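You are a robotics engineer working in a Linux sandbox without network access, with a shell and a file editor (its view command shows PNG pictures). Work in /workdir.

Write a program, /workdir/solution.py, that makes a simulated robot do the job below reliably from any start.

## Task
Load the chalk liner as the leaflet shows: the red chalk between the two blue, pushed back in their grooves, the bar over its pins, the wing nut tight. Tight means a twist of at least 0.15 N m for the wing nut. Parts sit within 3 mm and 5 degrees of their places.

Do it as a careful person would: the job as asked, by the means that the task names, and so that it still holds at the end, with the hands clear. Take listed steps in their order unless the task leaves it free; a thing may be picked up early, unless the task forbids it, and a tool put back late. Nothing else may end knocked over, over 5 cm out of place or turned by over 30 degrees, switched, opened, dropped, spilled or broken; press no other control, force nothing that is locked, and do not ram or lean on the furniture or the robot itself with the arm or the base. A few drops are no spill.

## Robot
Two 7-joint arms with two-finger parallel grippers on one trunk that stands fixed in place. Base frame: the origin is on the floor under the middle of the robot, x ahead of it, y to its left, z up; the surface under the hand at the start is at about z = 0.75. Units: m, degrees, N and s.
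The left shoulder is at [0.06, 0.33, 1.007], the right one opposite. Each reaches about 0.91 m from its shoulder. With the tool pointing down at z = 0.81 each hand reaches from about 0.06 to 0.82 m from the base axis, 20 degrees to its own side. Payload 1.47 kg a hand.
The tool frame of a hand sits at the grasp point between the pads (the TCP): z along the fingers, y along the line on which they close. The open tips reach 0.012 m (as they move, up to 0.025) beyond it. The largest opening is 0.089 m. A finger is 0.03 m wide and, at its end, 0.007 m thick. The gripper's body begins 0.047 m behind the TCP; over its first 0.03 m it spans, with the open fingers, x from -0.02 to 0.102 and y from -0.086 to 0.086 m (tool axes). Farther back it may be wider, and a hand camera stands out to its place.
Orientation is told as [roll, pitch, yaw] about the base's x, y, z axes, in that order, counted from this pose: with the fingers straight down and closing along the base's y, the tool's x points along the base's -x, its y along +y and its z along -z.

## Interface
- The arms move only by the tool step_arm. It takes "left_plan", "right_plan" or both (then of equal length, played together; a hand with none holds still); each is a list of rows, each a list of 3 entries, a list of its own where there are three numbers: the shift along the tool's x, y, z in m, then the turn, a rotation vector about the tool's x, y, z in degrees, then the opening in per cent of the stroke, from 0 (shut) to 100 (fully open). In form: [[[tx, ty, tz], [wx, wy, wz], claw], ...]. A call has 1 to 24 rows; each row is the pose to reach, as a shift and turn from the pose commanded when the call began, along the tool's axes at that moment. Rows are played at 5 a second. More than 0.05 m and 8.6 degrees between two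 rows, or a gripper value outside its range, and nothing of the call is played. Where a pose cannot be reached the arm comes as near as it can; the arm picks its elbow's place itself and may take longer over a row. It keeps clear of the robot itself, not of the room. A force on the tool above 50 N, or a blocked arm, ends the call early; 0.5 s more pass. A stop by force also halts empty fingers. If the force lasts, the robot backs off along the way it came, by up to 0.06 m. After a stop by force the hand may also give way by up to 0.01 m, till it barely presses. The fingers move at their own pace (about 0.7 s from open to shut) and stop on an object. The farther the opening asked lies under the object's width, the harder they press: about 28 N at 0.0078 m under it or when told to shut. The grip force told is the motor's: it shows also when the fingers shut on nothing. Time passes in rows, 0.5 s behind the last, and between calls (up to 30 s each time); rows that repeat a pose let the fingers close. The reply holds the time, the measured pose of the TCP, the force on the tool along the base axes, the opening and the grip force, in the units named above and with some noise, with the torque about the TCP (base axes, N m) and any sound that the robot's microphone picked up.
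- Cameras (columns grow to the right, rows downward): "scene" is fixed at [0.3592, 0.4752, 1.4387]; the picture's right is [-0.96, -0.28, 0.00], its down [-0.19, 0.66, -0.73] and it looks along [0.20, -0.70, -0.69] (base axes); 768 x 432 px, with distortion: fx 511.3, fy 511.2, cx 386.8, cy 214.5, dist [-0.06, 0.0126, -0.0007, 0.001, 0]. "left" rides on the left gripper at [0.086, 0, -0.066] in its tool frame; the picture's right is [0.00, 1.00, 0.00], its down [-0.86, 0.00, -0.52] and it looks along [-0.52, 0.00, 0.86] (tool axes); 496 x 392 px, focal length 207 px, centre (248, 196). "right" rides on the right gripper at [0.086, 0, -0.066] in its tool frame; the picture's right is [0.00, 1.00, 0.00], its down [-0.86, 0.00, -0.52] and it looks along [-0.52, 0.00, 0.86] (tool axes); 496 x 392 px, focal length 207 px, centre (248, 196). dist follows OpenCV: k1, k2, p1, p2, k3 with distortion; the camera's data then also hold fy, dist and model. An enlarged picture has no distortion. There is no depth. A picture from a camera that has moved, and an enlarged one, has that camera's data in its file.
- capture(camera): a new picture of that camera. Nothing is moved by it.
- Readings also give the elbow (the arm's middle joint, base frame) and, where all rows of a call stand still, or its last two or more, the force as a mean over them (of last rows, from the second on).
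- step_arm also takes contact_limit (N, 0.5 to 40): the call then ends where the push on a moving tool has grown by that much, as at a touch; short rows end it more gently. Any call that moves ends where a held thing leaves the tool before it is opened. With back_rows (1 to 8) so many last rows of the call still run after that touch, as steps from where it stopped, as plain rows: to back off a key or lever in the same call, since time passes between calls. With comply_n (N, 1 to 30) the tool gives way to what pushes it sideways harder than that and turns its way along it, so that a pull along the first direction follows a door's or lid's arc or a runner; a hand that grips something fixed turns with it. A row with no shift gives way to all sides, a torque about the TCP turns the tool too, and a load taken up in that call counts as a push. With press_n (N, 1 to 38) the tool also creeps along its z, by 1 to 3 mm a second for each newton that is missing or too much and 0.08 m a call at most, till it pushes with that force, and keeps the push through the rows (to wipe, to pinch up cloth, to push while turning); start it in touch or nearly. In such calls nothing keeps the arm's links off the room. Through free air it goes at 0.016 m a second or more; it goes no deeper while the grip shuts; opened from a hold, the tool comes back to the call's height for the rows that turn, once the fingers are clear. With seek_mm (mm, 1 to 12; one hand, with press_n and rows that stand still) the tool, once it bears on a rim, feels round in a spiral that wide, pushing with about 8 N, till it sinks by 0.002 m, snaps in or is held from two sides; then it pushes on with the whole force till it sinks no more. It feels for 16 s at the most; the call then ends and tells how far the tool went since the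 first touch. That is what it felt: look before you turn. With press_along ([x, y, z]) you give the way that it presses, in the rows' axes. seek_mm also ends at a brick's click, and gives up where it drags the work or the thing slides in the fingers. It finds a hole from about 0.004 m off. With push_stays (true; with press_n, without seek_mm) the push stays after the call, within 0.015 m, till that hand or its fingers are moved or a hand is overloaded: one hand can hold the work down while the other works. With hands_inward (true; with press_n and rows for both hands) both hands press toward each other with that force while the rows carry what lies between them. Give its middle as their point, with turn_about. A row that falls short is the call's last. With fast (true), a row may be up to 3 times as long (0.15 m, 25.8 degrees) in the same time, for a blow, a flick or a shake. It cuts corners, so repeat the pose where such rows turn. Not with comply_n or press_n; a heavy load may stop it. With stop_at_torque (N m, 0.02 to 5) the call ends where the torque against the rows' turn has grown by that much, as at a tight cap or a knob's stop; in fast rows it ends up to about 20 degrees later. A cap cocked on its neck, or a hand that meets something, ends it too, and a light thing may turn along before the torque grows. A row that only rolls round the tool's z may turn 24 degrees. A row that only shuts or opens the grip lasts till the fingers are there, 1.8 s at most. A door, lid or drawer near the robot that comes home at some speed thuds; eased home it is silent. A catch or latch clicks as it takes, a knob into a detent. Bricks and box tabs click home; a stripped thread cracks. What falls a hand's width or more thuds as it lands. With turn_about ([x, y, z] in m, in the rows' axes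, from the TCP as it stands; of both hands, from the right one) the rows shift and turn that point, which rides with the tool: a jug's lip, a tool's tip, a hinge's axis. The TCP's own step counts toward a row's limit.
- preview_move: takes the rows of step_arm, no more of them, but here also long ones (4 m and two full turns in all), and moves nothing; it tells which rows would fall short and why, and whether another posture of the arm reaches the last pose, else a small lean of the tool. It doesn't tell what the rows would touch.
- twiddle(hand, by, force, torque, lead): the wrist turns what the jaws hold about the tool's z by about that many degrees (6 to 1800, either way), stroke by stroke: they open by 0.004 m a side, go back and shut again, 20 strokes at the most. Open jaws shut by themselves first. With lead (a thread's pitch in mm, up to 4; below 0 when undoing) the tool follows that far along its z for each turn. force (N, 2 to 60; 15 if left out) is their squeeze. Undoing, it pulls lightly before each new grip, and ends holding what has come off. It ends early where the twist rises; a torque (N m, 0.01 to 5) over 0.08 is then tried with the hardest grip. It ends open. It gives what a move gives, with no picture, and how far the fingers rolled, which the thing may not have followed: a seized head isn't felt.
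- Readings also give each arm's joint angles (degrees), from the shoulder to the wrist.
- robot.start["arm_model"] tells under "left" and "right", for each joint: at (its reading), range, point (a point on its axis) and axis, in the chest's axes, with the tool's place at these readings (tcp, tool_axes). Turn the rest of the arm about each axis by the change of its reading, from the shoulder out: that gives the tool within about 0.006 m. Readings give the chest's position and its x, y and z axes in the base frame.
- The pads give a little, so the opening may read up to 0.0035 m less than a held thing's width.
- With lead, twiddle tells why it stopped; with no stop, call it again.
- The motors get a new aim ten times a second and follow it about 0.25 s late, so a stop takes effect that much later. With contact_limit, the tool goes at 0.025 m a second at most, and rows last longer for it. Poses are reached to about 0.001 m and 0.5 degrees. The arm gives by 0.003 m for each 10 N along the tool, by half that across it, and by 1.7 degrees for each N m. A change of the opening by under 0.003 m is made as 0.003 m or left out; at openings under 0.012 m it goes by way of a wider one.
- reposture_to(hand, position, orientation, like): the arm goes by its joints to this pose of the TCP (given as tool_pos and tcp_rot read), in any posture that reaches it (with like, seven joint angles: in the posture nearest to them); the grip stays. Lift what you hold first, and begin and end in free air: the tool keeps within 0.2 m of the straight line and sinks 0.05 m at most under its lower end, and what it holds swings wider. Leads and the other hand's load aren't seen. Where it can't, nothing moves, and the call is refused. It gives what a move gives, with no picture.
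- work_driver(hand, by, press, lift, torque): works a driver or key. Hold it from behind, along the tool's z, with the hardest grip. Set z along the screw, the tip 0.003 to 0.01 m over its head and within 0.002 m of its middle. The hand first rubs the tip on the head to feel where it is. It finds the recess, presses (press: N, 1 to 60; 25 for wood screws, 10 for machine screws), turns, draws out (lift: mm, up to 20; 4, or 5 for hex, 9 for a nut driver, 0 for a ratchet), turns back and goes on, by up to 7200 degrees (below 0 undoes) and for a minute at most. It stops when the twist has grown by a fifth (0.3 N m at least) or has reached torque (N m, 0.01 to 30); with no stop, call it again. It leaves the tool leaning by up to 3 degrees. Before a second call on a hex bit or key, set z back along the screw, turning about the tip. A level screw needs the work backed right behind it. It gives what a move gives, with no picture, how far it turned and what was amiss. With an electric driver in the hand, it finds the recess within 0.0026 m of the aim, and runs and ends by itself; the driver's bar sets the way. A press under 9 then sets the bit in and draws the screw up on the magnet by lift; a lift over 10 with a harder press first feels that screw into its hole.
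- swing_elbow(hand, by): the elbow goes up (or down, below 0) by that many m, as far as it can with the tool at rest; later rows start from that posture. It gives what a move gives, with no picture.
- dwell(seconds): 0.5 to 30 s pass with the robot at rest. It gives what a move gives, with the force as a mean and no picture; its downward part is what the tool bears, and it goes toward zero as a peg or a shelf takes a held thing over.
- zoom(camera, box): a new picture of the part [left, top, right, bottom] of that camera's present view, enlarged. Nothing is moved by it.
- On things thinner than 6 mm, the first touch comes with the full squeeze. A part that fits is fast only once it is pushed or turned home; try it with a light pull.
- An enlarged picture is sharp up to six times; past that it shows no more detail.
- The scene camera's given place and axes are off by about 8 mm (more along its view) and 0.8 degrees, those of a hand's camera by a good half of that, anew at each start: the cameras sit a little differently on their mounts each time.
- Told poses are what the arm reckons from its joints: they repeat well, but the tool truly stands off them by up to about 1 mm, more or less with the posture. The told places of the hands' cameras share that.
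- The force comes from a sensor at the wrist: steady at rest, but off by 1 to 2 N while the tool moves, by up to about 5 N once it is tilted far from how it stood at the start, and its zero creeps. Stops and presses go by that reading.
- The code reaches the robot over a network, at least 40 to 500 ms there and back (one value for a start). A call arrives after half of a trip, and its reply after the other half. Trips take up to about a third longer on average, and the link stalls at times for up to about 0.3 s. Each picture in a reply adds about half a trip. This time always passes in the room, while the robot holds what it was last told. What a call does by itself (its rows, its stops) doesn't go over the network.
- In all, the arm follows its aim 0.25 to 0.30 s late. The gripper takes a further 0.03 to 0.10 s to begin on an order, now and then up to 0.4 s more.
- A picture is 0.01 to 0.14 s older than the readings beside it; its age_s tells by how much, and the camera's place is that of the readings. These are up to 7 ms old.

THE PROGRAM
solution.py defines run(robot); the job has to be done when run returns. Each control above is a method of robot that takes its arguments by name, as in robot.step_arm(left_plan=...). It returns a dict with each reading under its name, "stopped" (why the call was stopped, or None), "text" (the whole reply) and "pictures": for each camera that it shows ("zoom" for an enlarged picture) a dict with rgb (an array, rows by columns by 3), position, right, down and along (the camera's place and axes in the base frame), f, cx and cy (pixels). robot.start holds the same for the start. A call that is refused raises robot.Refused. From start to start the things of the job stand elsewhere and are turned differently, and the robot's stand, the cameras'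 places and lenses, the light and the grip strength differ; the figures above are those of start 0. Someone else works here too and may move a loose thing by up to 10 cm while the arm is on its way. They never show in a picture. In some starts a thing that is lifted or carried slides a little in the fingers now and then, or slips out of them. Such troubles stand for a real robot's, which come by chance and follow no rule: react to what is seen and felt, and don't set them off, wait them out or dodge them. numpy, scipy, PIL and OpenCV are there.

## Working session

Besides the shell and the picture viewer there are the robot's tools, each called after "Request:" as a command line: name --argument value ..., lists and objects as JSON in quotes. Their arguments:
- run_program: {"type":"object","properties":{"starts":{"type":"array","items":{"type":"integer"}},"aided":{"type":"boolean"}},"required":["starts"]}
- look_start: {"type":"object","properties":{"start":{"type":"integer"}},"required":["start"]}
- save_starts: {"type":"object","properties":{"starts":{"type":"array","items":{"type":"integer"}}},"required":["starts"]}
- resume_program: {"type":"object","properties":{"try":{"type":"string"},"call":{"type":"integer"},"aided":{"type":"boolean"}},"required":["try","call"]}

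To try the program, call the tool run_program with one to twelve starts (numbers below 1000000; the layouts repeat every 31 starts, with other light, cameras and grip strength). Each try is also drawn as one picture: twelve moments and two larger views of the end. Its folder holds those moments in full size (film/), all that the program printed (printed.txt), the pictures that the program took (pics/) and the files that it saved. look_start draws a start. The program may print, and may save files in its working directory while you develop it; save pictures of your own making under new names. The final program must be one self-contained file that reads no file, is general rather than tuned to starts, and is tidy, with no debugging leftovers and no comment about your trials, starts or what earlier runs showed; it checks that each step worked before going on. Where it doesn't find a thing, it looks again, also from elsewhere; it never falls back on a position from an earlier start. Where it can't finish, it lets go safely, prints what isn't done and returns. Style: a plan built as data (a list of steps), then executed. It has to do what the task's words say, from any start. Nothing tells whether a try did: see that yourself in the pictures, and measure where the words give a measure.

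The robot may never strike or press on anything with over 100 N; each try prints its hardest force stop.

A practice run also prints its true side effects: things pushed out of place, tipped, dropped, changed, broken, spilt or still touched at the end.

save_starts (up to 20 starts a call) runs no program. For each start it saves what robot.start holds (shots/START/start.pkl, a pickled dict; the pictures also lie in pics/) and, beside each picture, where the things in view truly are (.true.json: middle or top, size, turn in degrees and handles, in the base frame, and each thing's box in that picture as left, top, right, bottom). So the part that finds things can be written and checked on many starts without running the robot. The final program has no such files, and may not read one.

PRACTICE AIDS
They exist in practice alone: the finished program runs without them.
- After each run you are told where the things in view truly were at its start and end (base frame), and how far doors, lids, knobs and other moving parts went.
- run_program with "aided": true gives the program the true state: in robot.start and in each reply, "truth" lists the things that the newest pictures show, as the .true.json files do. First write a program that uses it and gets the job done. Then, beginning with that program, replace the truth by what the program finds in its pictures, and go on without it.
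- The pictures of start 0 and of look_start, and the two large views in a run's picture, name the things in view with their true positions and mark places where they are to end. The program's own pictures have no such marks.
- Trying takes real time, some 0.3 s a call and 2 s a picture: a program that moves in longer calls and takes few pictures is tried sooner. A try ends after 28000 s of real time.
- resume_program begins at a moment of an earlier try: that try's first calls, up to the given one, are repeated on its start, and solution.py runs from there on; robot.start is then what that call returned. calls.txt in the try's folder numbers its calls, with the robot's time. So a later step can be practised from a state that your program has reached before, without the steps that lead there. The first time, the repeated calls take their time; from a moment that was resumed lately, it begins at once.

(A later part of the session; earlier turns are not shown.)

View /workdir/pics/a.png

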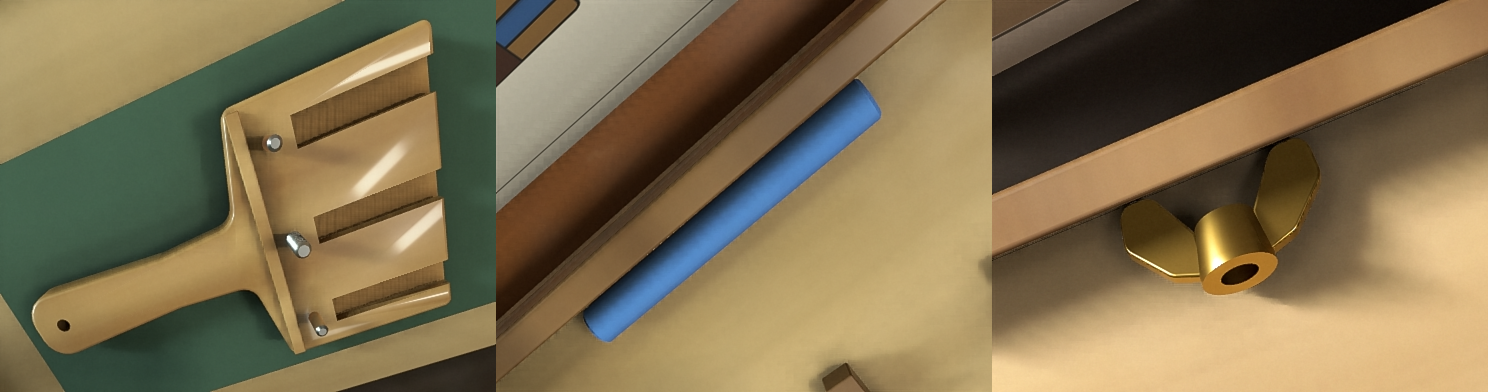

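```bash
cd /workdir; md5sum solution.py; wc -l dev/src/*.py; cat dev/src/f_handle.py
```

```text
c81139b628a03b3c8f2e17d43c3e77b3  solution.py
   299 dev/src/a_geom.py
   167 dev/src/b_hand.py
   290 dev/src/c_view.py
   233 dev/src/d_parts.py
   279 dev/src/e_cell.py
   389 dev/src/f_handle.py
   423 dev/src/g_steps.py
    57 dev/src/z_plan.py
  2137 total


# ------------------------------------------------------------------- picking up, putting down

# tool: the pose in which the part is taken; held: the part's pose in the tool's frame after that.
Grip = namedtuple("Grip", "cost tool held hold opening")
HOVER = 30 * MM
NUT_LEAN = 22       # a nut let go at this angle from upright falls onto its foot
RAKE = 40 * MM      # how far a part that lies out of reach is drawn in at a time


def grips(part, pose, holds):
    """Ways to take the part as it lies, the best first; whether they are free is not yet known."""
    found = []
    for hold, side in product(holds, (1, -1)):
        point, line = apply(pose, hold.point), side * pose[:3, :3] @ hold.line
        if abs(line[2]) > part.steepest:
            continue
        across = unit(np.cross(line, -Z))
        square = frame(axes=np.c_[across, line, np.cross(across, line)])
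        for tilt, lean in product((0, 6, -6, 12, -12, 24, -24, 36, -36, -48, -60), hold.leans):
            axes = square @ turn(x=lean) @ turn(y=tilt)
            squared = frame(point, rot(swing(line, axes[:3, 1]))) @ frame(-point) @ pose
            for aside, (rank, depth) in product(hold.asides, enumerate(hold.depths)):
                tool = frame(point) @ axes @ shift(-aside * MM, 0, depth * MM - tip_reach(hold.width))
                held = part.tidy(inv(tool) @ squared, -Z)
                cost = (hold.cost + abs(tilt) / 12 + abs(lean) / 7 + 0.4 * rank + 0.03 * abs(aside)
                        + 0.4 * (abs(aside) > 11) + (apply(held, part.shape.middle)[0] < -15 * MM))
                found.append(Grip(cost, tool, held, hold, hold.width + 10 * MM))
    return sorted(found, key=lambda grip: grip.cost)


def able_hands(cell, *tools):
    """The hands that can come down to all of these poses, the one that is at work first."""
    return [hand for hand in sorted(cell.hands, key=lambda hand: hand in cell.parked)
            if all(hand.can(tool) and hand.can(raised(tool, HOVER)) for tool in tools)]


def plan(cell, part, pose, goals, suits=None):
    """The best (hand, grip, goal) that takes the part from this pose to one of the goals, or None."""
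    moving = [part, *cell.riders(part)]
    for grip in filter(suits, grips(part, pose, part.holds)):
        if able_hands(cell, grip.tool) and free(cell, [part], grip, grip.tool):
            for hand, goal in product(able_hands(cell, grip.tool), goals):
                tool = goal @ inv(grip.held)
                if hand.can(tool) and hand.can(raised(tool, HOVER)) and free(cell, moving, grip, tool):
                    return hand, grip, goal
    return None


def free(cell, but, grip, tool, margin=0.7 * MM):
    """Whether, but for these parts, the fingers have room to come down at this pose, and to shut."""
    return cell.room(tool, grip.hold.width, *but) > margin and all(
        cell.room(raised(tool, height), grip.opening, *but) > margin + height / 8 for height in (0, 8 * MM, HOVER))


def lay_bys(cell, part, rests):
    """Poses in which the part could be put down on the free table in front of the board."""
    poses = []
    for y, yaw, rest in product((0.06, -0.03, 0.15, -0.13), range(0, 360, 30), rests):
        pose = cell.board @ shift(-0.16, y) @ turn(z=yaw) @ rest @ frame(-part.shape.middle)
        pose = raised(pose, cell.board[2, 3] - BOARD_THICKNESS - part.bottom(pose))
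        if all(gap(part.shape, pose, *thing) > 12 * MM for thing in cell.things(part)):
            poses.append(pose)
    return poses


def ledges(cell):
    """Poses in which the nut lies on the board's front edge, its lower wing sticking out over it.

    The pads end short of the fingertips, so only there can they get behind that wing's tip.
    """
    nut, poses = cell.nut, []
    for y, side, same in product((0.07, 0.135, -0.15), (90, -90), nut.symmetries):
        pose = cell.board @ shift(BOARD.low[0] + 11.5 * MM, y) @ turn(y=-16) @ turn(x=side) @ same
        pose = raised(pose, cell.board[2, 3] - nut.bottom(pose))
        if all(gap(NUT, pose, *thing) > 12 * MM for thing in cell.things(nut)[1:]):
            poses.append(pose)
    return poses


def descend(cell, hand, tool, force):
    """Feels the way down to a pose; where the fingers meet something, the next plans keep clear."""
    if hand.feel(tool, force) and hand.place[2] > tool[2, 3] + 1.5 * MM:
        cell.obstacles.append((under_fingertips(hand.opening), hand.pose))
        raise Setback("the fingers met something on their way down")


def straddle(cell, part, hand, grip):
    """Lowers the open fingers round the part, looking once more from above it and once down there.

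    Gives the part's pose in the tool's frame as it will be when they are shut.
    """
    def look():
        before = apply(part.pose, grip.hold.point)
        cell.look_again(part, hand)
        if abs(part.pose[2, :3] @ grip.hold.line - planned[2, :3] @ grip.hold.line) > 0.2:
            raise Setback(f"the {part.name} has rolled")
        return apply(part.pose, grip.hold.point) - before

    hand.asked, planned = grip.opening, part.pose
    cell.travel(hand, raised(grip.tool, HOVER))
    moved, point = look(), apply(part.pose, grip.hold.point)
    tool = frame(point) @ turn(z=rotvec(part.pose @ inv(planned))[2]) @ frame(moved - point) @ grip.tool
    if not free(cell, [part], grip, tool, -0.5 * MM):
        raise Setback(f"there is no room beside the {part.name}")
    descend(cell, hand, raised(tool, 14 * MM), 5)
    hand.go(raised(tool, 14 * MM), 0.7 * MM)
    descend(cell, hand, tool, 3)
    moved = look()
    if norm(moved) > 3.5 * MM:
        raise Setback(f"the {part.name} has moved")
    return frame((moved + tool[:3, 3] - hand.place) @ tool[:3, :3] * (1, 0, 1)) @ grip.held


def shut(hand, part, grip, least):
    """Shuts the fingers, which have to stop between the least width and the planned one."""
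    hand.jaws(grip.hold.width - grip.hold.squeeze)
    if not hand.holding or not least < hand.opening < grip.hold.width + 1.5 * MM:
        hand.jaws(grip.opening)
        raise Setback(f"the fingers did not shut on the {part.name}")


def lift(cell, load):
    cell.load, cell.obstacles = load, []
    if load.hand.feel(raised(load.hand.pose, 15 * MM), 6, step=4 * MM):
        raise Setback(f"the {load.part.name} does not come up")


def pick(cell, part, hand, grip):
    held = straddle(cell, part, hand, grip)
    shut(hand, part, grip, grip.hold.width - 4 * MM)
    lift(cell, Load(hand, part, held, grip))
    check_load(cell)


def check_load(cell):
    """Makes sure that the part is still in the fingers, and measures how it sits there."""
    hand, part, held, grip = cell.load
    others = cell.things(part)[1:]
    if not hand.holding:
        raise Setback(f"the {part.name} has left the fingers")
    view = hand.close_up(around(part.shape, hand.pose @ held, 8 * MM))
    found = best_of(fit([view], part.shape, view.tool @ held, slack, others, part.colour, view.tool[:3, :3],
                        grip.hold.point) for slack in grip.hold.shifts)
    if found.score < 0.33:
        raise Setback(f"the {part.name} sits oddly in the fingers")
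    cell.load = cell.load._replace(held=part.tidy(inv(view.tool) @ found.pose, -Z))
    part.pose = hand.pose @ cell.load.held


def resting(cell, part, pose):
    """Where the part would come to rest under this pose."""
    return part.rests(part.tidy(pose), partial(cell.level, part))[0]


def let_go(cell):
    """Opens the fingers and takes the hand up off the part."""
    hand, part, held, grip = cell.load
    cell.load = None
    part.pose = resting(cell, part, hand.pose @ held)
    hand.jaws(grip.opening)
    hand.move(raised(hand.pose, HOVER), 10 * MM)


def set_down(cell):
    """Lowers what is carried till it touches what is under it, and lets go."""
    hand, part, held, _ = cell.load
    above_table = part.bottom(hand.pose @ held) - cell.board[2, 3] + BOARD_THICKNESS
    hand.feel(raised(hand.pose, -above_table - 3 * MM), 2.5, step=2.5 * MM)
    let_go(cell)


def put_down(cell, goal):
    """Takes what is carried to a pose on the table or the board."""
    hand, part = cell.load[:2]
    cell.travel(hand, raised(goal, 22 * MM) @ inv(cell.load.held))
    check_load(cell)
    tool = goal @ inv(cell.load.held)
    if not hand.can(tool) or cell.room(tool, hand.opening, part) < -MM:
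        tool = frame(goal[:3, 3] - part.pose[:3, 3]) @ hand.pose
    hand.move(raised(tool, 10 * MM), 5 * MM)
    set_down(cell)


def carry_to_table(cell):
    """Takes what is held over a free spot of the table, turning it as little as it can.

    It keeps far from the mat's middle, as the holder may just have been moved from there.
    """
    hand, part, held, _ = cell.load
    hand.move(raised(hand.pose, HOVER), 10 * MM)
    spots = lay_bys(cell, part, [frame(axes=(hand.pose @ held)[:3, :3])])
    tools = [tool for tool in (raised(spot, HOVER) @ inv(held) for spot in spots)
             if hand.can(tool) and cell.room(raised(tool, 3 * MM - HOVER), hand.opening, part) > 0]
    if tools:
        cell.travel(hand, min(tools, key=lambda tool: hand.off(tool)[1] * MM - norm((tool @ held - cell.board)[:2, 3])))


def scoop(cell, part):
    """Takes a part that offers no proper hold to the table, between jaws from any side that has room.

    Tells whether there was such a side; wide and slanting jaws would only squeeze the part out.
    """
    holds, middle = [], part.feet.mean(axis=0)
    for yaw in range(0, 180, 10):
        line = rot(Z * yaw)[:, 0] @ part.pose[:3, :3]
        along = (part.shape.points - middle) @ line
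        width = np.ptp(along)
        if width < 70 * MM:
            holds.append(Hold(middle + line * (along.max() - width / 2), line, width, width, (5.2, 3.5),
                              width / (20 * MM), leans=(0,)))
    ways = grips(part, part.pose, holds)
    for grip in ways:
        if grip.cost < ways[0].cost + 2.5 and able_hands(cell, grip.tool) and free(cell, [part], grip, grip.tool):
            hand = able_hands(cell, grip.tool)[0]
            held = straddle(cell, part, hand, grip)
            shut(hand, part, grip, 2 * MM)
            lift(cell, Load(hand, part, held, grip))
            carry_to_table(cell)
            set_down(cell)
            return True
    return False


def rakings(cell, part):
    """Ways to draw a part inward with a corner of the shut fingers: (catch, hand, tool, pull), the best first."""
    claw, points, found = fingers_at(0), apply(part.pose, part.shape.at), []
    for hand, yaw, tilt in product(cell.hands, range(-60, 61, 20), (12, 24, 36)):
        along = turn(z=yaw)
        pull = -RAKE * along[:3, 0]
        slant = along @ tool_pose((0, 0, 0), 180) @ turn(y=tilt) @ shift(FINGER_HALF, 0, -tip_reach(0))
        if not hand.can(raised(frame(part.place) @ slant, HOVER)) or any(
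                gap(part.shape, frame(pull * share + 3 * MM * Z) @ part.pose, *thing) < MM
                for share, thing in product((0.3, 0.6, 1), cell.things(part))):
            continue
        for corner in box(np.arange(-4, 25, 2), np.arange(-12, 13, 3), (2, 4, 6, 8)) * MM:
            tool = shift(*part.place[:2], part.bottom(part.pose)) @ frame(apply(along, corner)) @ slant
            if claw.distance(apply(inv(tool), points), 2 * MM).min() > MM:
                caught = claw.distance(apply(inv(frame(pull / 5) @ tool), points)) < -0.5 * MM
                found.append((caught.mean() * along[0, 0], hand, tool, pull))
    return sorted((way for way in found if way[0] > 0.005), key=lambda way: -way[0])


def rake(cell, part):
    """Draws a part that no jaws can take toward the robot; tells whether there was a way to."""
    for _, hand, tool, pull in rakings(cell, part):
        if hand.can(raised(tool, HOVER)) and all(cell.room(frame(pull * share) @ tool, 0, part) > MM
                                                 for share in (0, 0.5, 1)):
            hand.asked, before = STROKE / 2, part.place
            cell.travel(hand, raised(tool, HOVER))
            cell.look_again(part, hand)
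            tool = frame((part.place - before) * LEVEL) @ tool
            hand.jaws(0)
            hand.go(raised(tool, 14 * MM), 0.7 * MM)
            hand.feel(tool, 2.5, step=2 * MM)
            hand.feel(frame(pull) @ hand.pose, 5)
            hand.move(raised(hand.pose, HOVER), 10 * MM)
            part.pose = frame(pull / 2) @ part.pose
            return True
    return False


def on_holder(cell, part, seat):
    """How the part lies off its seat: its shift along the holder's axes, and its angle."""
    if part.pose is None:
        return np.full(3, np.inf), np.inf
    poses = [part.tidy(inv(cell.holder.pose) @ part.pose) @ symmetry for symmetry in part.symmetries]
    return poses[0][:3, 3] - seat[:3, 3], min(norm(rotvec(inv(seat) @ pose)) for pose in poses)


def reach_at_stud(cell, pose):
    """How much reach a hand has to spare over the stud with the holder at this pose."""
    return max(hand.spare_reach(tool_pose(apply(pose, (0, STUD_Y, 0.085)), 0)) for hand in cell.hands)


def within_reach(cell, pose):
    """The holder's pose, brought as much nearer as the work at the stud needs."""
    while reach_at_stud(cell, pose) < 22 * MM:
        pose = frame(-5 * MM * X) @ pose
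    return pose


def move_holder(cell, goal, height):
    """Takes the holder by its handle to a pose, lifted by that height."""
    holder = cell.holder
    move = plan(cell, holder, holder.pose, [goal])
    if not move:
        raise Setback("no hand can take the holder")
    hand, grip, _ = move
    held = straddle(cell, holder, hand, grip)
    shut(hand, holder, grip, grip.hold.width - 6 * MM)
    if height:
        level = shift(*holder.pose[:2, 3], goal[2, 3]) @ turn(z=azimuth(holder.pose[:3, 0]))
        for pose in (level, goal):
            hand.feel(raised(pose, height) @ inv(held), 10)
        hand.feel(raised(hand.pose, -height - MM), 3, step=2 * MM)
    else:
        hand.feel(frame((goal - holder.pose)[:3, 3] * LEVEL) @ hand.pose, 10)
    cell.update(holder, hand.pose @ held)
    hand.jaws(grip.opening)
    hand.go(raised(hand.pose, HOVER), 5 * MM, step=10 * MM)
    cell.locate(holder)


def draw_off(cell, part):
    """Slides the holder away from a part that lies against it; tells whether it was slid."""
    def room(way):
        return gap(HOLDER, frame(way) @ holder.pose, part.shape, part.pose, 40 * MM)

    holder = cell.holder
    before = room(np.zeros(3))
    if Part.bottom(part, part.pose) > holder.pose[2, 3] + 6 * MM or before > 20 * MM:
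        return False
    others = cell.things(holder, part, *cell.riders(holder))
    ways = [way for length in (35, 25, 16) for way in ring(0, 0, 0, length * MM)
            if room(way) > before + 10 * MM and room(way / 3) > before + MM]
    for way in sorted(ways, key=lambda way: -room(way) - 3 * room(way / 3)):
        goal = frame(way) @ holder.pose
        if (not cell.overhangs(holder, goal) and reach_at_stud(cell, goal) > -15 * MM
                and all(gap(HOLDER, raised(goal, 3 * MM), *other) > MM for other in others)
                and plan(cell, holder, holder.pose, [goal])):
            move_holder(cell, goal, 0)
            return True
    return False


def take_neighbour(cell, part):
    """Takes what lies next to a part to the table, the bar first if it is on top; tells whether it did."""
    for other in cell.next_to(part, part.pose, 18 * MM):
        if part is not cell.bar and cell.bar in cell.next_to(other, other.pose, 2 * MM):
            other = cell.bar
        move = plan(cell, other, other.pose, lay_bys(cell, other, [np.eye(4)]))
        if move and norm(on_holder(cell, cell.nut, NUT_SEAT)[0][:2]) > 3 * MM:
            pick(cell, other, *move[:2])
            put_down(cell, move[2])
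            return True
    return False


def way_aside(cell, part, seats, suits):
    """A plan that takes the part to the table, to where it can be taken for one of the seats.

    A nut that lies on its side is stood up there, if need be by way of the board's edge.
    """
    if part is cell.nut and part.pose[2, 2] < 0.7:
        standing = lay_bys(cell, part, [turn(x=lean) for lean in (NUT_LEAN, -NUT_LEAN)])
        return plan(cell, part, part.pose, standing, tips_only) or plan(cell, part, part.pose, ledges(cell))
    handy = (pose for pose in lay_bys(cell, part, [np.eye(4)]) if not seats or plan(cell, part, pose, seats, suits))
    return plan(cell, part, part.pose, list(islice(handy, 16)))


def set_aside(cell, part, seats=(), suits=None):
    """Moves the part to the table or toward it; where room has to be made for that, the step starts over."""
    move = way_aside(cell, part, seats, suits)
    cornered = part is cell.nut and part in cell.next_to(cell.holder, cell.holder.pose, 10 * MM)
    if (move and not cornered) or not draw_off(cell, part):
        if move:
            pick(cell, part, *move[:2])
            put_down(cell, move[2])
            return
        if scoop(cell, part):
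            return
        cell.obstacles = []
        if rake(cell, part):
            return
        if not take_neighbour(cell, part):
            raise Setback(f"the {part.name} lies where no hand can take it")
    cell.obstacles = []
    cell.locate(part)
    set_aside(cell, part)
    raise Setback(f"room had to be made for the {part.name}")


def fetch(cell, part, seats, suits):
    """Takes the part with a grip that suits one of its seats on the holder, and gives that seat."""
    for _ in range(8):
        cell.locate(part)
        goals = [cell.holder.pose @ seat for seat in seats]
        move = plan(cell, part, part.pose, goals, suits)
        if move:
            pick(cell, part, *move[:2])
            return inv(cell.holder.pose) @ move[2]
        set_aside(cell, part, goals, suits)
    raise Setback(f"the {part.name} could not be taken so as to fit")


def tips_only(grip):
    return grip.hold is Nut.tips
```

```bash
cd /workdir; cat dev/src/a_geom.py dev/src/b_hand.py
```

```text
"""Load the chalk liner: three chalks into their grooves, the bar over its pins, the wing nut tight.

The job is a list of steps (PLAN, at the end of this file).  Each step is a loop of look, act and
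look again, so a part that was moved, slid in the fingers or fell is found anew and fetched.
Things are found by fitting the edges of their shapes to the hand cameras' pictures.
Units are metres, degrees and newtons; a pose is a 4 x 4 matrix in the base frame.
"""
from collections import Counter, namedtuple
from functools import lru_cache, partial
from itertools import cycle, islice, product

import cv2
import numpy as np
from numpy.linalg import inv, norm
from scipy.ndimage import gaussian_filter1d
from scipy.optimize import least_squares
from scipy.spatial import ConvexHull
from scipy.spatial.transform import Rotation

MM = 0.001
X, Y, Z = np.eye(3)
LEVEL = X + Y       # times a vector: its level part


class Setback(Exception):
    """An action did not work out; the step it belongs to looks again and starts over."""


# ---------------------------------------------------------------------------------- poses

def rot(vector):
    return Rotation.from_rotvec(np.asarray(vector, float), degrees=True).as_matrix()


def rotvec(matrix):
    return Rotation.from_matrix(matrix[:3, :3]).as_rotvec(degrees=True)


def frame(place=(0, 0, 0), axes=np.eye(3)):
    pose = np.eye(4)
    pose[:3, :3], pose[:3, 3] = axes, place
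    return pose


def shift(x=0.0, y=0.0, z=0.0):
    return frame((x, y, z))


def turn(x=0.0, y=0.0, z=0.0):
    return frame(axes=rot((x, y, z)))


def apply(pose, points):
    return np.asarray(points) @ pose[:3, :3].T + pose[:3, 3]


def unit(vector):
    return vector / (norm(vector, axis=-1, keepdims=True) + 1e-12)


def wrap(angle, period=360.0):
    return (angle + period / 2) % period - period / 2


def azimuth(vector):
    return float(np.degrees(np.arctan2(vector[1], vector[0])))


def angle_between(a, b):
    return float(np.degrees(np.arctan2(norm(np.cross(a, b)), a @ b)))


def swing(a, b):
    """The shortest turn (a rotation vector) from direction a to direction b."""
    return unit(np.cross(a, b)) * angle_between(a, b)


def raised(pose, height):
    return shift(z=height) @ pose


DOWN = turn(y=180)      # the tool with its fingers straight down, closing along y


def tool_pose(place, yaw):
    return frame(place) @ turn(z=yaw) @ DOWN


# --------------------------------------------------------------------------------- shapes

def box(xs, ys, zs):
    return np.array(list(product(xs, ys, zs)), float)


def ring(x, y, z, radius, count=24):
    a = np.arange(count) * 2 * np.pi / count
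    return np.c_[x + radius * np.cos(a), y + radius * np.sin(a), np.full(count, z)]


def lathe(x, y, *profile):
    """A round body about an upright axis, from (radius, height) pairs."""
    return np.vstack([ring(x, y, z, radius) for radius, z in profile])


def mirrored(outline):
    return list(outline) + [(-x, y) for x, y in outline]


def rounded(outline, top, radius):
    """A slab with rounded edges, which stands out from the outline by their radius."""
    bend = [(radius * np.cos(a), radius * (1 - np.sin(a))) for a in np.radians((0, 30, 60, 90))]
    return np.vstack([ring(x, y, z, out, 12) for x, y in outline for out, up in bend for z in (up, top - up)])


class Shape:
    """A union of convex solids, each given by its corners in mm, with points along its edges.

    holes are (x, y, z, radius) of round openings in a face that looks along +z (or along -z
    where the radius is negative).  trim are further solids, into which other things may dip.
    """

    def __init__(self, solids, spacing=2.0, holes=(), trim=()):
        self.corners, self.firm = [np.asarray(solid, float) * MM for solid in (*solids, *trim)], len(solids)
        self.points = np.vstack(self.corners)
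        self.low, self.high = self.points.min(axis=0), self.points.max(axis=0)
        self.middle = (self.low + self.high) / 2
        self.boxes = [(corners.min(axis=0), corners.max(axis=0)) for corners in self.corners]
        hulls = [ConvexHull(corners) for corners in self.corners]
        self.planes = [np.unique(hull.equations.round(7), axis=0) for hull in hulls]
        rows = [row for hull in hulls for row in self._edge_points(hull, spacing * MM)]
        for x, y, z, radius in holes:
            rim = ring(0, 0, 0, 1.0, 20)
            rows += [np.r_[(np.array([x, y, z]) + abs(radius) * r) * MM, np.cross(Z, r),
                           np.sign(radius) * Z, np.sign(radius) * Z, 1] for r in rim]
        rows = np.array(rows)
        at, one, other = rows[:, 0:3], rows[:, 6:9], rows[:, 9:12]
        aside = 0.2 * MM * (one - other)
        seam = (self.distance(at + aside) < -1e-5) | (self.distance(at - aside) < -1e-5)
        rows = rows[~seam & (self.distance(at) > -1e-5)]
        self.at, self.along, self.one, self.other = np.split(rows[:, :12], 4, axis=1)
        self.sharp = rows[:, 12] > 0

    @staticmethod
    def _edge_points(hull, spacing):
        """Rows of: a point, the edge's direction, the two faces' normals, whether it is sharp."""
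        for face, neighbours in enumerate(hull.neighbors):
            for k, neighbour in enumerate(neighbours):
                one, other = hull.equations[face, :3], hull.equations[neighbour, :3]
                if neighbour < face or one @ other > 0.9999:
                    continue
                a, b = hull.points[np.delete(hull.simplices[face], k)]
                count = max(1, round(norm(b - a) / spacing))
                for t in (np.arange(count) + 0.5) / count:
                    yield np.r_[a + (b - a) * t, unit(b - a), one, other, one @ other < 0.8]

    def distance(self, points, enough=MM):
        """A lower bound on each point's distance from the shape, up to enough; negative inside."""
        least = np.full(len(points), enough)
        for (low, high), p in zip(self.boxes, self.planes):
            near = ((points > low - enough) & (points < high + enough)).all(axis=1)
            least[near] = np.minimum(least[near], (points[near] @ p[:, :3].T + p[:, 3]).max(axis=1))
        return least

    def buries(self, points):
        """The share of the points that lie deep inside the shape."""
        depths = [(points @ p[:, :3].T + p[:, 3]).max(axis=1) for p in self.planes[:self.firm]]
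        return np.mean(np.min(depths, axis=0) < -1.5 * MM)

    def height(self, points):
        """The shape's top over or under each point; minus infinity beside it."""
        tops = []
        for p in self.planes:
            beyond = points[:, :2] @ p[:, :2].T + p[:, 3]
            up = p[:, 2] > 1e-6
            top = (-beyond[:, up] / p[up, 2]).min(axis=1)
            tops.append(np.where((beyond + top[:, None] * p[:, 2]).max(axis=1) < 1e-6, top, -np.inf))
        return np.max(tops, axis=0)

    def hides(self, eye, points):
        """Which of the points lie behind the shape as seen from eye."""
        hidden = np.zeros(len(points), bool)
        rays = points - eye
        for (low, high), p in zip(self.boxes, self.planes):
            near = norm(np.cross(unit(rays), (low + high) / 2 - eye), axis=1) < norm(high - low) / 2
            start = p[:, :3] @ eye + p[:, 3] + 0.1 * MM
            rate = rays[near] @ p[:, :3].T
            t = -start / np.where(np.abs(rate) < 1e-12, 1e-12, rate)
            enters = np.where(rate < 0, t, 0.0).max(axis=1)
            hidden[near] |= enters < np.where(rate >= 0, t, 1.0).min(axis=1).clip(max=1.0)
        return hidden

    def edges_seen(self, eye):
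        """Indices of the edge points that face eye, and which of them lie on an outline."""
        one = ((eye - self.at) * self.one).sum(axis=1) > 0
        other = ((eye - self.at) * self.other).sum(axis=1) > 0
        index = np.nonzero((one != other) | (self.sharp & one))[0]
        index = index[~self.hides(eye, self.at[index])]
        return index, (one != other)[index]


def gap(shape, pose, other, other_pose, enough=15 * MM):
    """The room between two shapes, as far as it is less than enough."""
    room = enough
    apart = norm(apply(pose, shape.middle) - apply(other_pose, other.middle))
    if apart > (norm(shape.high - shape.low) + norm(other.high - other.low)) / 2 + enough:
        return room
    for one, two, between in ((shape, other, inv(other_pose) @ pose), (other, shape, inv(pose) @ other_pose)):
        points = apply(between, np.r_[one.at, one.points])
        points = points[((points > two.low - enough) & (points < two.high + enough)).all(axis=1)]
        if len(points):
            room = min(room, two.distance(points, enough).min())
    return room


# The board's frame: the middle of the mat on the board's top, x toward the rim and the leaflet.
BOARD_THICKNESS = 12 * MM
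MAT_HALF, MAT_TOP = np.array([65, 120]) * MM, 1 * MM
MAT = Shape([box((-65, 65), (-120, 120), (0.4, 1))], spacing=6)
BOARD = Shape(
    [box((-90, 130), (-275, 265), (-12, 0)), box((122, 130), (-275, 265), (0, 16)),
     box((-65, 65), (-120, 120), (0, 1))]
    + [box((-68, 68), (y - 4, y + 4), (0, 8)) for y in (-235, -185)]
    + [box((x + side * 6, x + side * 8.5), (y - 4, y + 4), (8, 12))
       for x, y, side in product((-44, 1, 46), (-235, -185), (-1, 1))]
    + [box((x - 4, x + 4), (162, 228), (0, 8)) for x in (-40, 30)], spacing=8)
SURROUNDINGS = Shape(
    [box((-900, 900), (-900, 900), (-100, -12)),
     [(x, y, z) for x, z in ((135, -12), (330, 255), (330, -12)) for y in (-290, 290)]], spacing=500)

# The holder's frame: under the middle of its head's rear edge, y along the handle.
HOLDER_TOP, GROOVE_FLOOR, GROOVE_END, GROOVE_PITCH = 16 * MM, 10 * MM, -22 * MM, 35 * MM
STUD_Y, STUD_TOP = -13 * MM, 36 * MM
HEAD = rounded(mirrored([(48.5, -68.4), (48.5, -1.6)]), 16.1, 1.6)
HOLDER = Shape(
    [HEAD.clip(max=(99, 99, 10)), HEAD.clip(min=(-99, -22, 10)), box((-48, 48), (-5.1, -0.3), (15, 20))]
    + [HEAD.clip((left, -99, 10), (right, -22, 99))
       for left, right in ((-99, -40.3), (-29.7, -5.3), (5.3, 29.7), (40.3, 99))]
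    + [rounded(mirrored(outline), 16, 2.8) for outline in (
        [(11, 0), (8.5, 41)], [(8.5, 41), (11.7, 93), (10.2, 99), (4, 103.3)])]
    + [lathe(x, -13, (2.5, 15), (2.5, 31.3), (1.6, 32.3)) for x in (-35, 35)]
    + [lathe(0, -13, (3, 15), (3, 35.1), (2.1, 36.1))],
    holes=[(0, 92.8, 16.1, 2.8)], trim=[rounded(mirrored([(47.5, -2.8), (13.8, 6.4)]), 16, 2.8)])

# A chalk's frame: its middle, x along it.
CHALK_HALF, CHALK_RADIUS = 40 * MM, 5 * MM
CHALK = Shape([lathe(0, 0, (4.4, -40), (5, -39.3), (5, 39.3), (4.4, 40))[:, ::-1]])

# The bar's frame: its middle, x along it, the holes toward +y.
BAR_HALF, BAR_HOLES_Y = np.array([50, 22.5, 4]) * MM, 9.5 * MM
BAR = Shape([box((-50, 50), (-22.5, 22.5), (-4, 4))],
            holes=[(x, 9.5, 4, radius) for x, radius in ((-35, 3.1), (0, 3.6), (35, 3.1))])

# The nut's frame: the middle of its foot, z along its bore, x from wing to wing.
WING_TIP = np.array([17.4, 0, 10.5]) * MM
WING = [(5.2, 1.8), (11.3, 3.3), (17.4, 10.3), (16.8, 15.6), (15.2, 17.3), (11.6, 17.3), (4.6, 8.6)]
NUT = Shape([lathe(0, 0, (6.5, 0), (5.2, 9))]
            + [[(side * r, y, z) for r, z in WING for y in (-1.4, 1.4)] for side in (-1, 1)],
            spacing=1.0, holes=[(0, 0, 9, 3.2), (0, 0, 0, -3.2)])

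# Where the parts belong, in the holder's frame.
CHALK_SEATS = [shift(x, GROOVE_END - CHALK_HALF, GROOVE_FLOOR + CHALK_RADIUS) @ turn(z=90)
               for x in (-GROOVE_PITCH, 0, GROOVE_PITCH)]
BAR_SEAT = shift(0, STUD_Y - BAR_HOLES_Y, GROOVE_FLOOR + 2 * CHALK_RADIUS + BAR_HALF[2])
NUT_SEAT = shift(0, STUD_Y, BAR_SEAT[2, 3] + BAR_HALF[2])
NUT_START = shift(0, STUD_Y, STUD_TOP)

# The gripper, in the tool's frame.
STROKE, FINGER_HALF = 88.8 * MM, 15.3 * MM
GIVE = 0.55 * MM    # by how much the arm and its drives give along the tool for each newton
GRIPPER = Shape([box((-20, 102), (-86, 86), (-77, -47)), box((-30, 118), (-60, 60), (-110, -66)),
                 box((-50, 50), (-50, 50), (-290, -110))], spacing=15)
CAMERA = frame((0.0865, 0, -0.0664), rot((0, -31.14, 0)) @ rot((0, 0, 90)))


def tip_reach(opening):
    """How far the fingertips stand beyond the TCP; they swing on an arc as they open."""
    return float(np.interp(opening, np.array([0, 10, 20, 35, 50, 70, 89]) * MM,
                           np.array([24.2, 24.8, 24.9, 24.3, 22.7, 18.5, 13]) * MM))


@lru_cache(maxsize=None)
def fingers(opening):
    """The fingers and their links at an opening in whole mm."""
    half, tip = FINGER_HALF / MM, tip_reach(opening * MM) / MM
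    return Shape([box((-width, width), side * (opening / 2 + np.array([inner, outer])), (tip - back, tip - front))
                  for side in (-1, 1)
                  for width, inner, outer, front, back in ((half, 0, 7, 0, 62), (half, 0, 13, 17, 62),
                                                           (18, 0, 20, 40, 72), (18, -4, 34, 55, 85))], spacing=3)


def fingers_at(opening):
    return fingers(round(opening / MM))


def under_fingertips(opening):
    """The space just beyond the two fingertips."""
    half, tip = FINGER_HALF / MM, tip_reach(opening) / MM
    return Shape([box((-half, half), side * (opening / 2 / MM + np.array([0, 7])), (tip, tip + 25))
                  for side in (-1, 1)], spacing=3)


# --------------------------------------------------------------------------------- motion

ROOMY_POSTURE = [-85, 45, 85, 115, -40, 75, -60]      # elbow outward, all joints far from their ends


class Hand:
    """One arm: its last readings, moves to poses in the base frame, and its camera."""

    def __init__(self, robot, side):
        self.robot, self.side = robot, side
        self.sense = 1 if side == "right" else -1
        model = robot.start["arm_model"][side]
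        points = np.array(model["point"])
        self.shoulder = points[0] + robot.start["chest position"]
        self.length = norm(points[3] - points[1]) + norm(points[4] - points[3])
        wrist = np.array(model["tool_axes"]) @ (np.array(model["tcp"]) - points[5])
        self.wrist_aside, self.wrist_back = norm(wrist[:2]), wrist[2]
        self.mount = np.eye(4)      # the camera's true pose in its told frame
        self.balance = np.ones(3)   # the factors on its red, green and blue that undo its colour cast
        self.read(robot.start)
        self.asked = min(self.opening, STROKE)

    def read(self, reply):
        def reading(name):
            return reply[f"{self.side}_{name}"]
        axes = Rotation.from_euler("xyz", reading("tcp_rot"), degrees=True).as_matrix()
        self.pose = frame(reading("tool_pos"), axes) @ DOWN
        self.force = np.array(reply.get(f"{self.side}_mean force", reading("contact_force")))
        self.opening, self.squeeze = reading("width"), reading("gripper_force")
        self.joints = reading("joint angles")
        self.wrist = self.sense * self.joints[6]
        self.stopped = reply.get("stopped")

    @property
    def place(self):
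        return self.pose[:3, 3]

    @property
    def holding(self):
        return self.squeeze > 2.5 and self.opening > max(self.asked + 0.5 * MM, 1.2 * MM)

    @property
    def cramped(self):
        """Whether the arm has drifted into a posture in which a joint may run into its end."""
        return self.joints[1] < 0 or self.joints[5] < 10 or max(abs(self.joints[k]) for k in (0, 2, 4)) > 145

    def spare_reach(self, pose):
        """How much farther the arm could stretch at this pose of the tool."""
        way = pose[:3, :3].T @ (pose[:3, 3] - self.shoulder) - self.wrist_back * Z
        return self.length - np.hypot(norm(way[:2]) - self.wrist_aside, way[2])

    def wrist_at(self, pose):
        """Roughly the last joint's angle at this pose; it grows with a turn about the tool's z."""
        outward = unit((pose[:3, 3] - self.shoulder) * LEVEL)
        return wrap(15 * self.sense - azimuth(pose[:3, :3].T @ rot(swing(-Z, pose[:3, 2])) @ outward))

    def can(self, pose):
        """Whether the arm takes this pose with ease, and with its wrist well above the tool."""
        way = pose[:3, 3] - self.shoulder
        return (self.spare_reach(pose) > 7 * MM and norm(way[:2]) > 0.25
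                and abs(self.wrist_at(pose)) < 155 and unit(way[:2]) @ pose[:2, 2] < 0.72)

    def drawn_in(self, pose, spare=15 * MM):
        """The pose, brought toward the shoulder as far as it lies out of reach."""
        for _ in range(100):
            if self.spare_reach(pose) >= spare:
                break
            pose = frame(5 * MM * unit((self.shoulder - pose[:3, 3]) * LEVEL)) @ pose
        return pose

    def call(self, control, **arguments):
        try:
            self.read(control(**arguments))
        except self.robot.Refused as refusal:
            raise Setback(f"a move was refused: {refusal}") from refusal
        return self.stopped

    def play(self, rows, **options):
        """Plays rows of (shift, turn) in the tool's axes; tells why it stopped early, if it did."""
        claw = float(np.clip(100 * self.asked / STROKE, 0, 100))
        plan = [[[float(v) for v in way], [float(v) for v in angle], claw] for way, angle in rows]
        return self.call(self.robot.step_arm, **{f"{self.side}_plan": plan}, **options)

    def reposture(self, goal):
        angles = Rotation.from_matrix((goal @ DOWN)[:3, :3]).as_euler("xyz", degrees=True)
        self.call(self.robot.reposture_to, hand=self.side, position=goal[:3, 3].tolist(),
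                  orientation=angles.tolist(), like=ROOMY_POSTURE)

    def rest(self, rows=3, **options):
        return self.play([(np.zeros(3), np.zeros(3))] * rows, **options)

    def jaws(self, opening):
        self.asked = opening
        self.rest(1)

    def spin(self, angle, step=20.0, **options):
        """Rolls the tool about its own z, which is clockwise from above when it points down."""
        count = max(1, int(np.ceil(abs(angle) / step)))
        return self.play([(np.zeros(3), Z * angle * (k + 1) / count) for k in range(count)], **options)

    def ease(self):
        """Takes back a downward push, which is stored in the arm's give."""
        for _ in range(3):
            if self.force[2] > 3.5:
                self.play([(-Z * GIVE * (self.force[2] - 1) * share, np.zeros(3)) for share in (0.5, 1, 1)])

    def route(self, start, goal, step, wrist=None):
        """Poses on the straight way, rolling the way round that keeps the wrist inside its range."""
        lean = swing(start[:3, 2], goal[:3, 2])
        roll = rotvec((rot(lean) @ start[:3, :3]).T @ goal[:3, :3])[2]
        way = goal[:3, 3] - start[:3, 3]

        def on_the_way(t, roll):
            return frame(start[:3, 3] + way * t, rot(lean * t) @ start[:3, :3] @ rot(Z * roll * t))

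        wrist = self.wrist_at(start) if wrist is None else wrist
        wrist += wrap(self.wrist_at(on_the_way(1, 0)) - self.wrist_at(start))
        if abs(roll) > 10 or abs(wrist + roll) > 200:
            roll += 360 * round((self.wrist_at(goal) - wrist - roll) / 360)
        count = int(max(1, np.ceil(norm(way) / step), np.ceil(np.hypot(norm(lean), roll) / 8)))
        return [on_the_way(k / count, roll) for k in range(1, count + 1)]

    def move(self, goal, step=0.04, **options):
        poses = self.route(self.pose, goal, step, self.wrist)
        for part in np.array_split(poses, int(np.ceil(len(poses) / 22))):
            if self.play([(pose[:3, 3], rotvec(pose)) for pose in inv(self.pose) @ part], **options):
                break
        return self.stopped

    def off(self, goal):
        """The distance and the angle between the tool and a pose."""
        return norm(goal[:3, 3] - self.place), norm(rotvec(inv(self.pose) @ goal))

    def go(self, goal, within=2 * MM, step=0.04):
        """A move through free air that has to arrive."""
        for attempt in range(3):
            if self.move(goal, step):
                raise Setback(f"the {self.side} hand was stopped: {self.stopped}")
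            distance, angle = self.off(goal)
            if distance < within * (1 + attempt) and angle < within / MM + attempt:
                return
        if distance > 4 * MM or angle > 3:
            raise Setback(f"the {self.side} hand falls short of its pose")

    def feel(self, goal, force, step=3 * MM):
        """Moves slowly toward a pose; tells whether it was stopped on the way."""
        return bool(self.move(goal, step, contact_limit=force))

    def picture(self):
        return self._view(self.robot.capture(camera=self.side)["pictures"][self.side])

    def close_up(self, points):
        """An enlarged picture that just holds these points."""
        whole = self.robot.start["pictures"][self.side]
        size = np.array(whole["rgb"].shape[1::-1], float)
        seen = apply(inv(self.pose @ CAMERA @ self.mount), points)
        pixels = seen[:, :2] / seen[:, 2:].clip(min=0.01) * whole["f"] + (whole["cx"], whole["cy"])
        low, high = pixels.min(axis=0).clip(0, size), pixels.max(axis=0).clip(0, size)
        half = size / 2 * np.clip(((high - low) / size).max(), 1 / 5.5, 1)
        middle = ((low + high) / 2).clip(half, size - half)
        corners = [int(round(v)) for v in (*(middle - half), *(middle + half))]
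        return self._view(self.robot.zoom(camera=self.side, box=corners)["pictures"]["zoom"])

    def _view(self, picture):
        return View(picture, self.mount, self.opening, self.balance)
```

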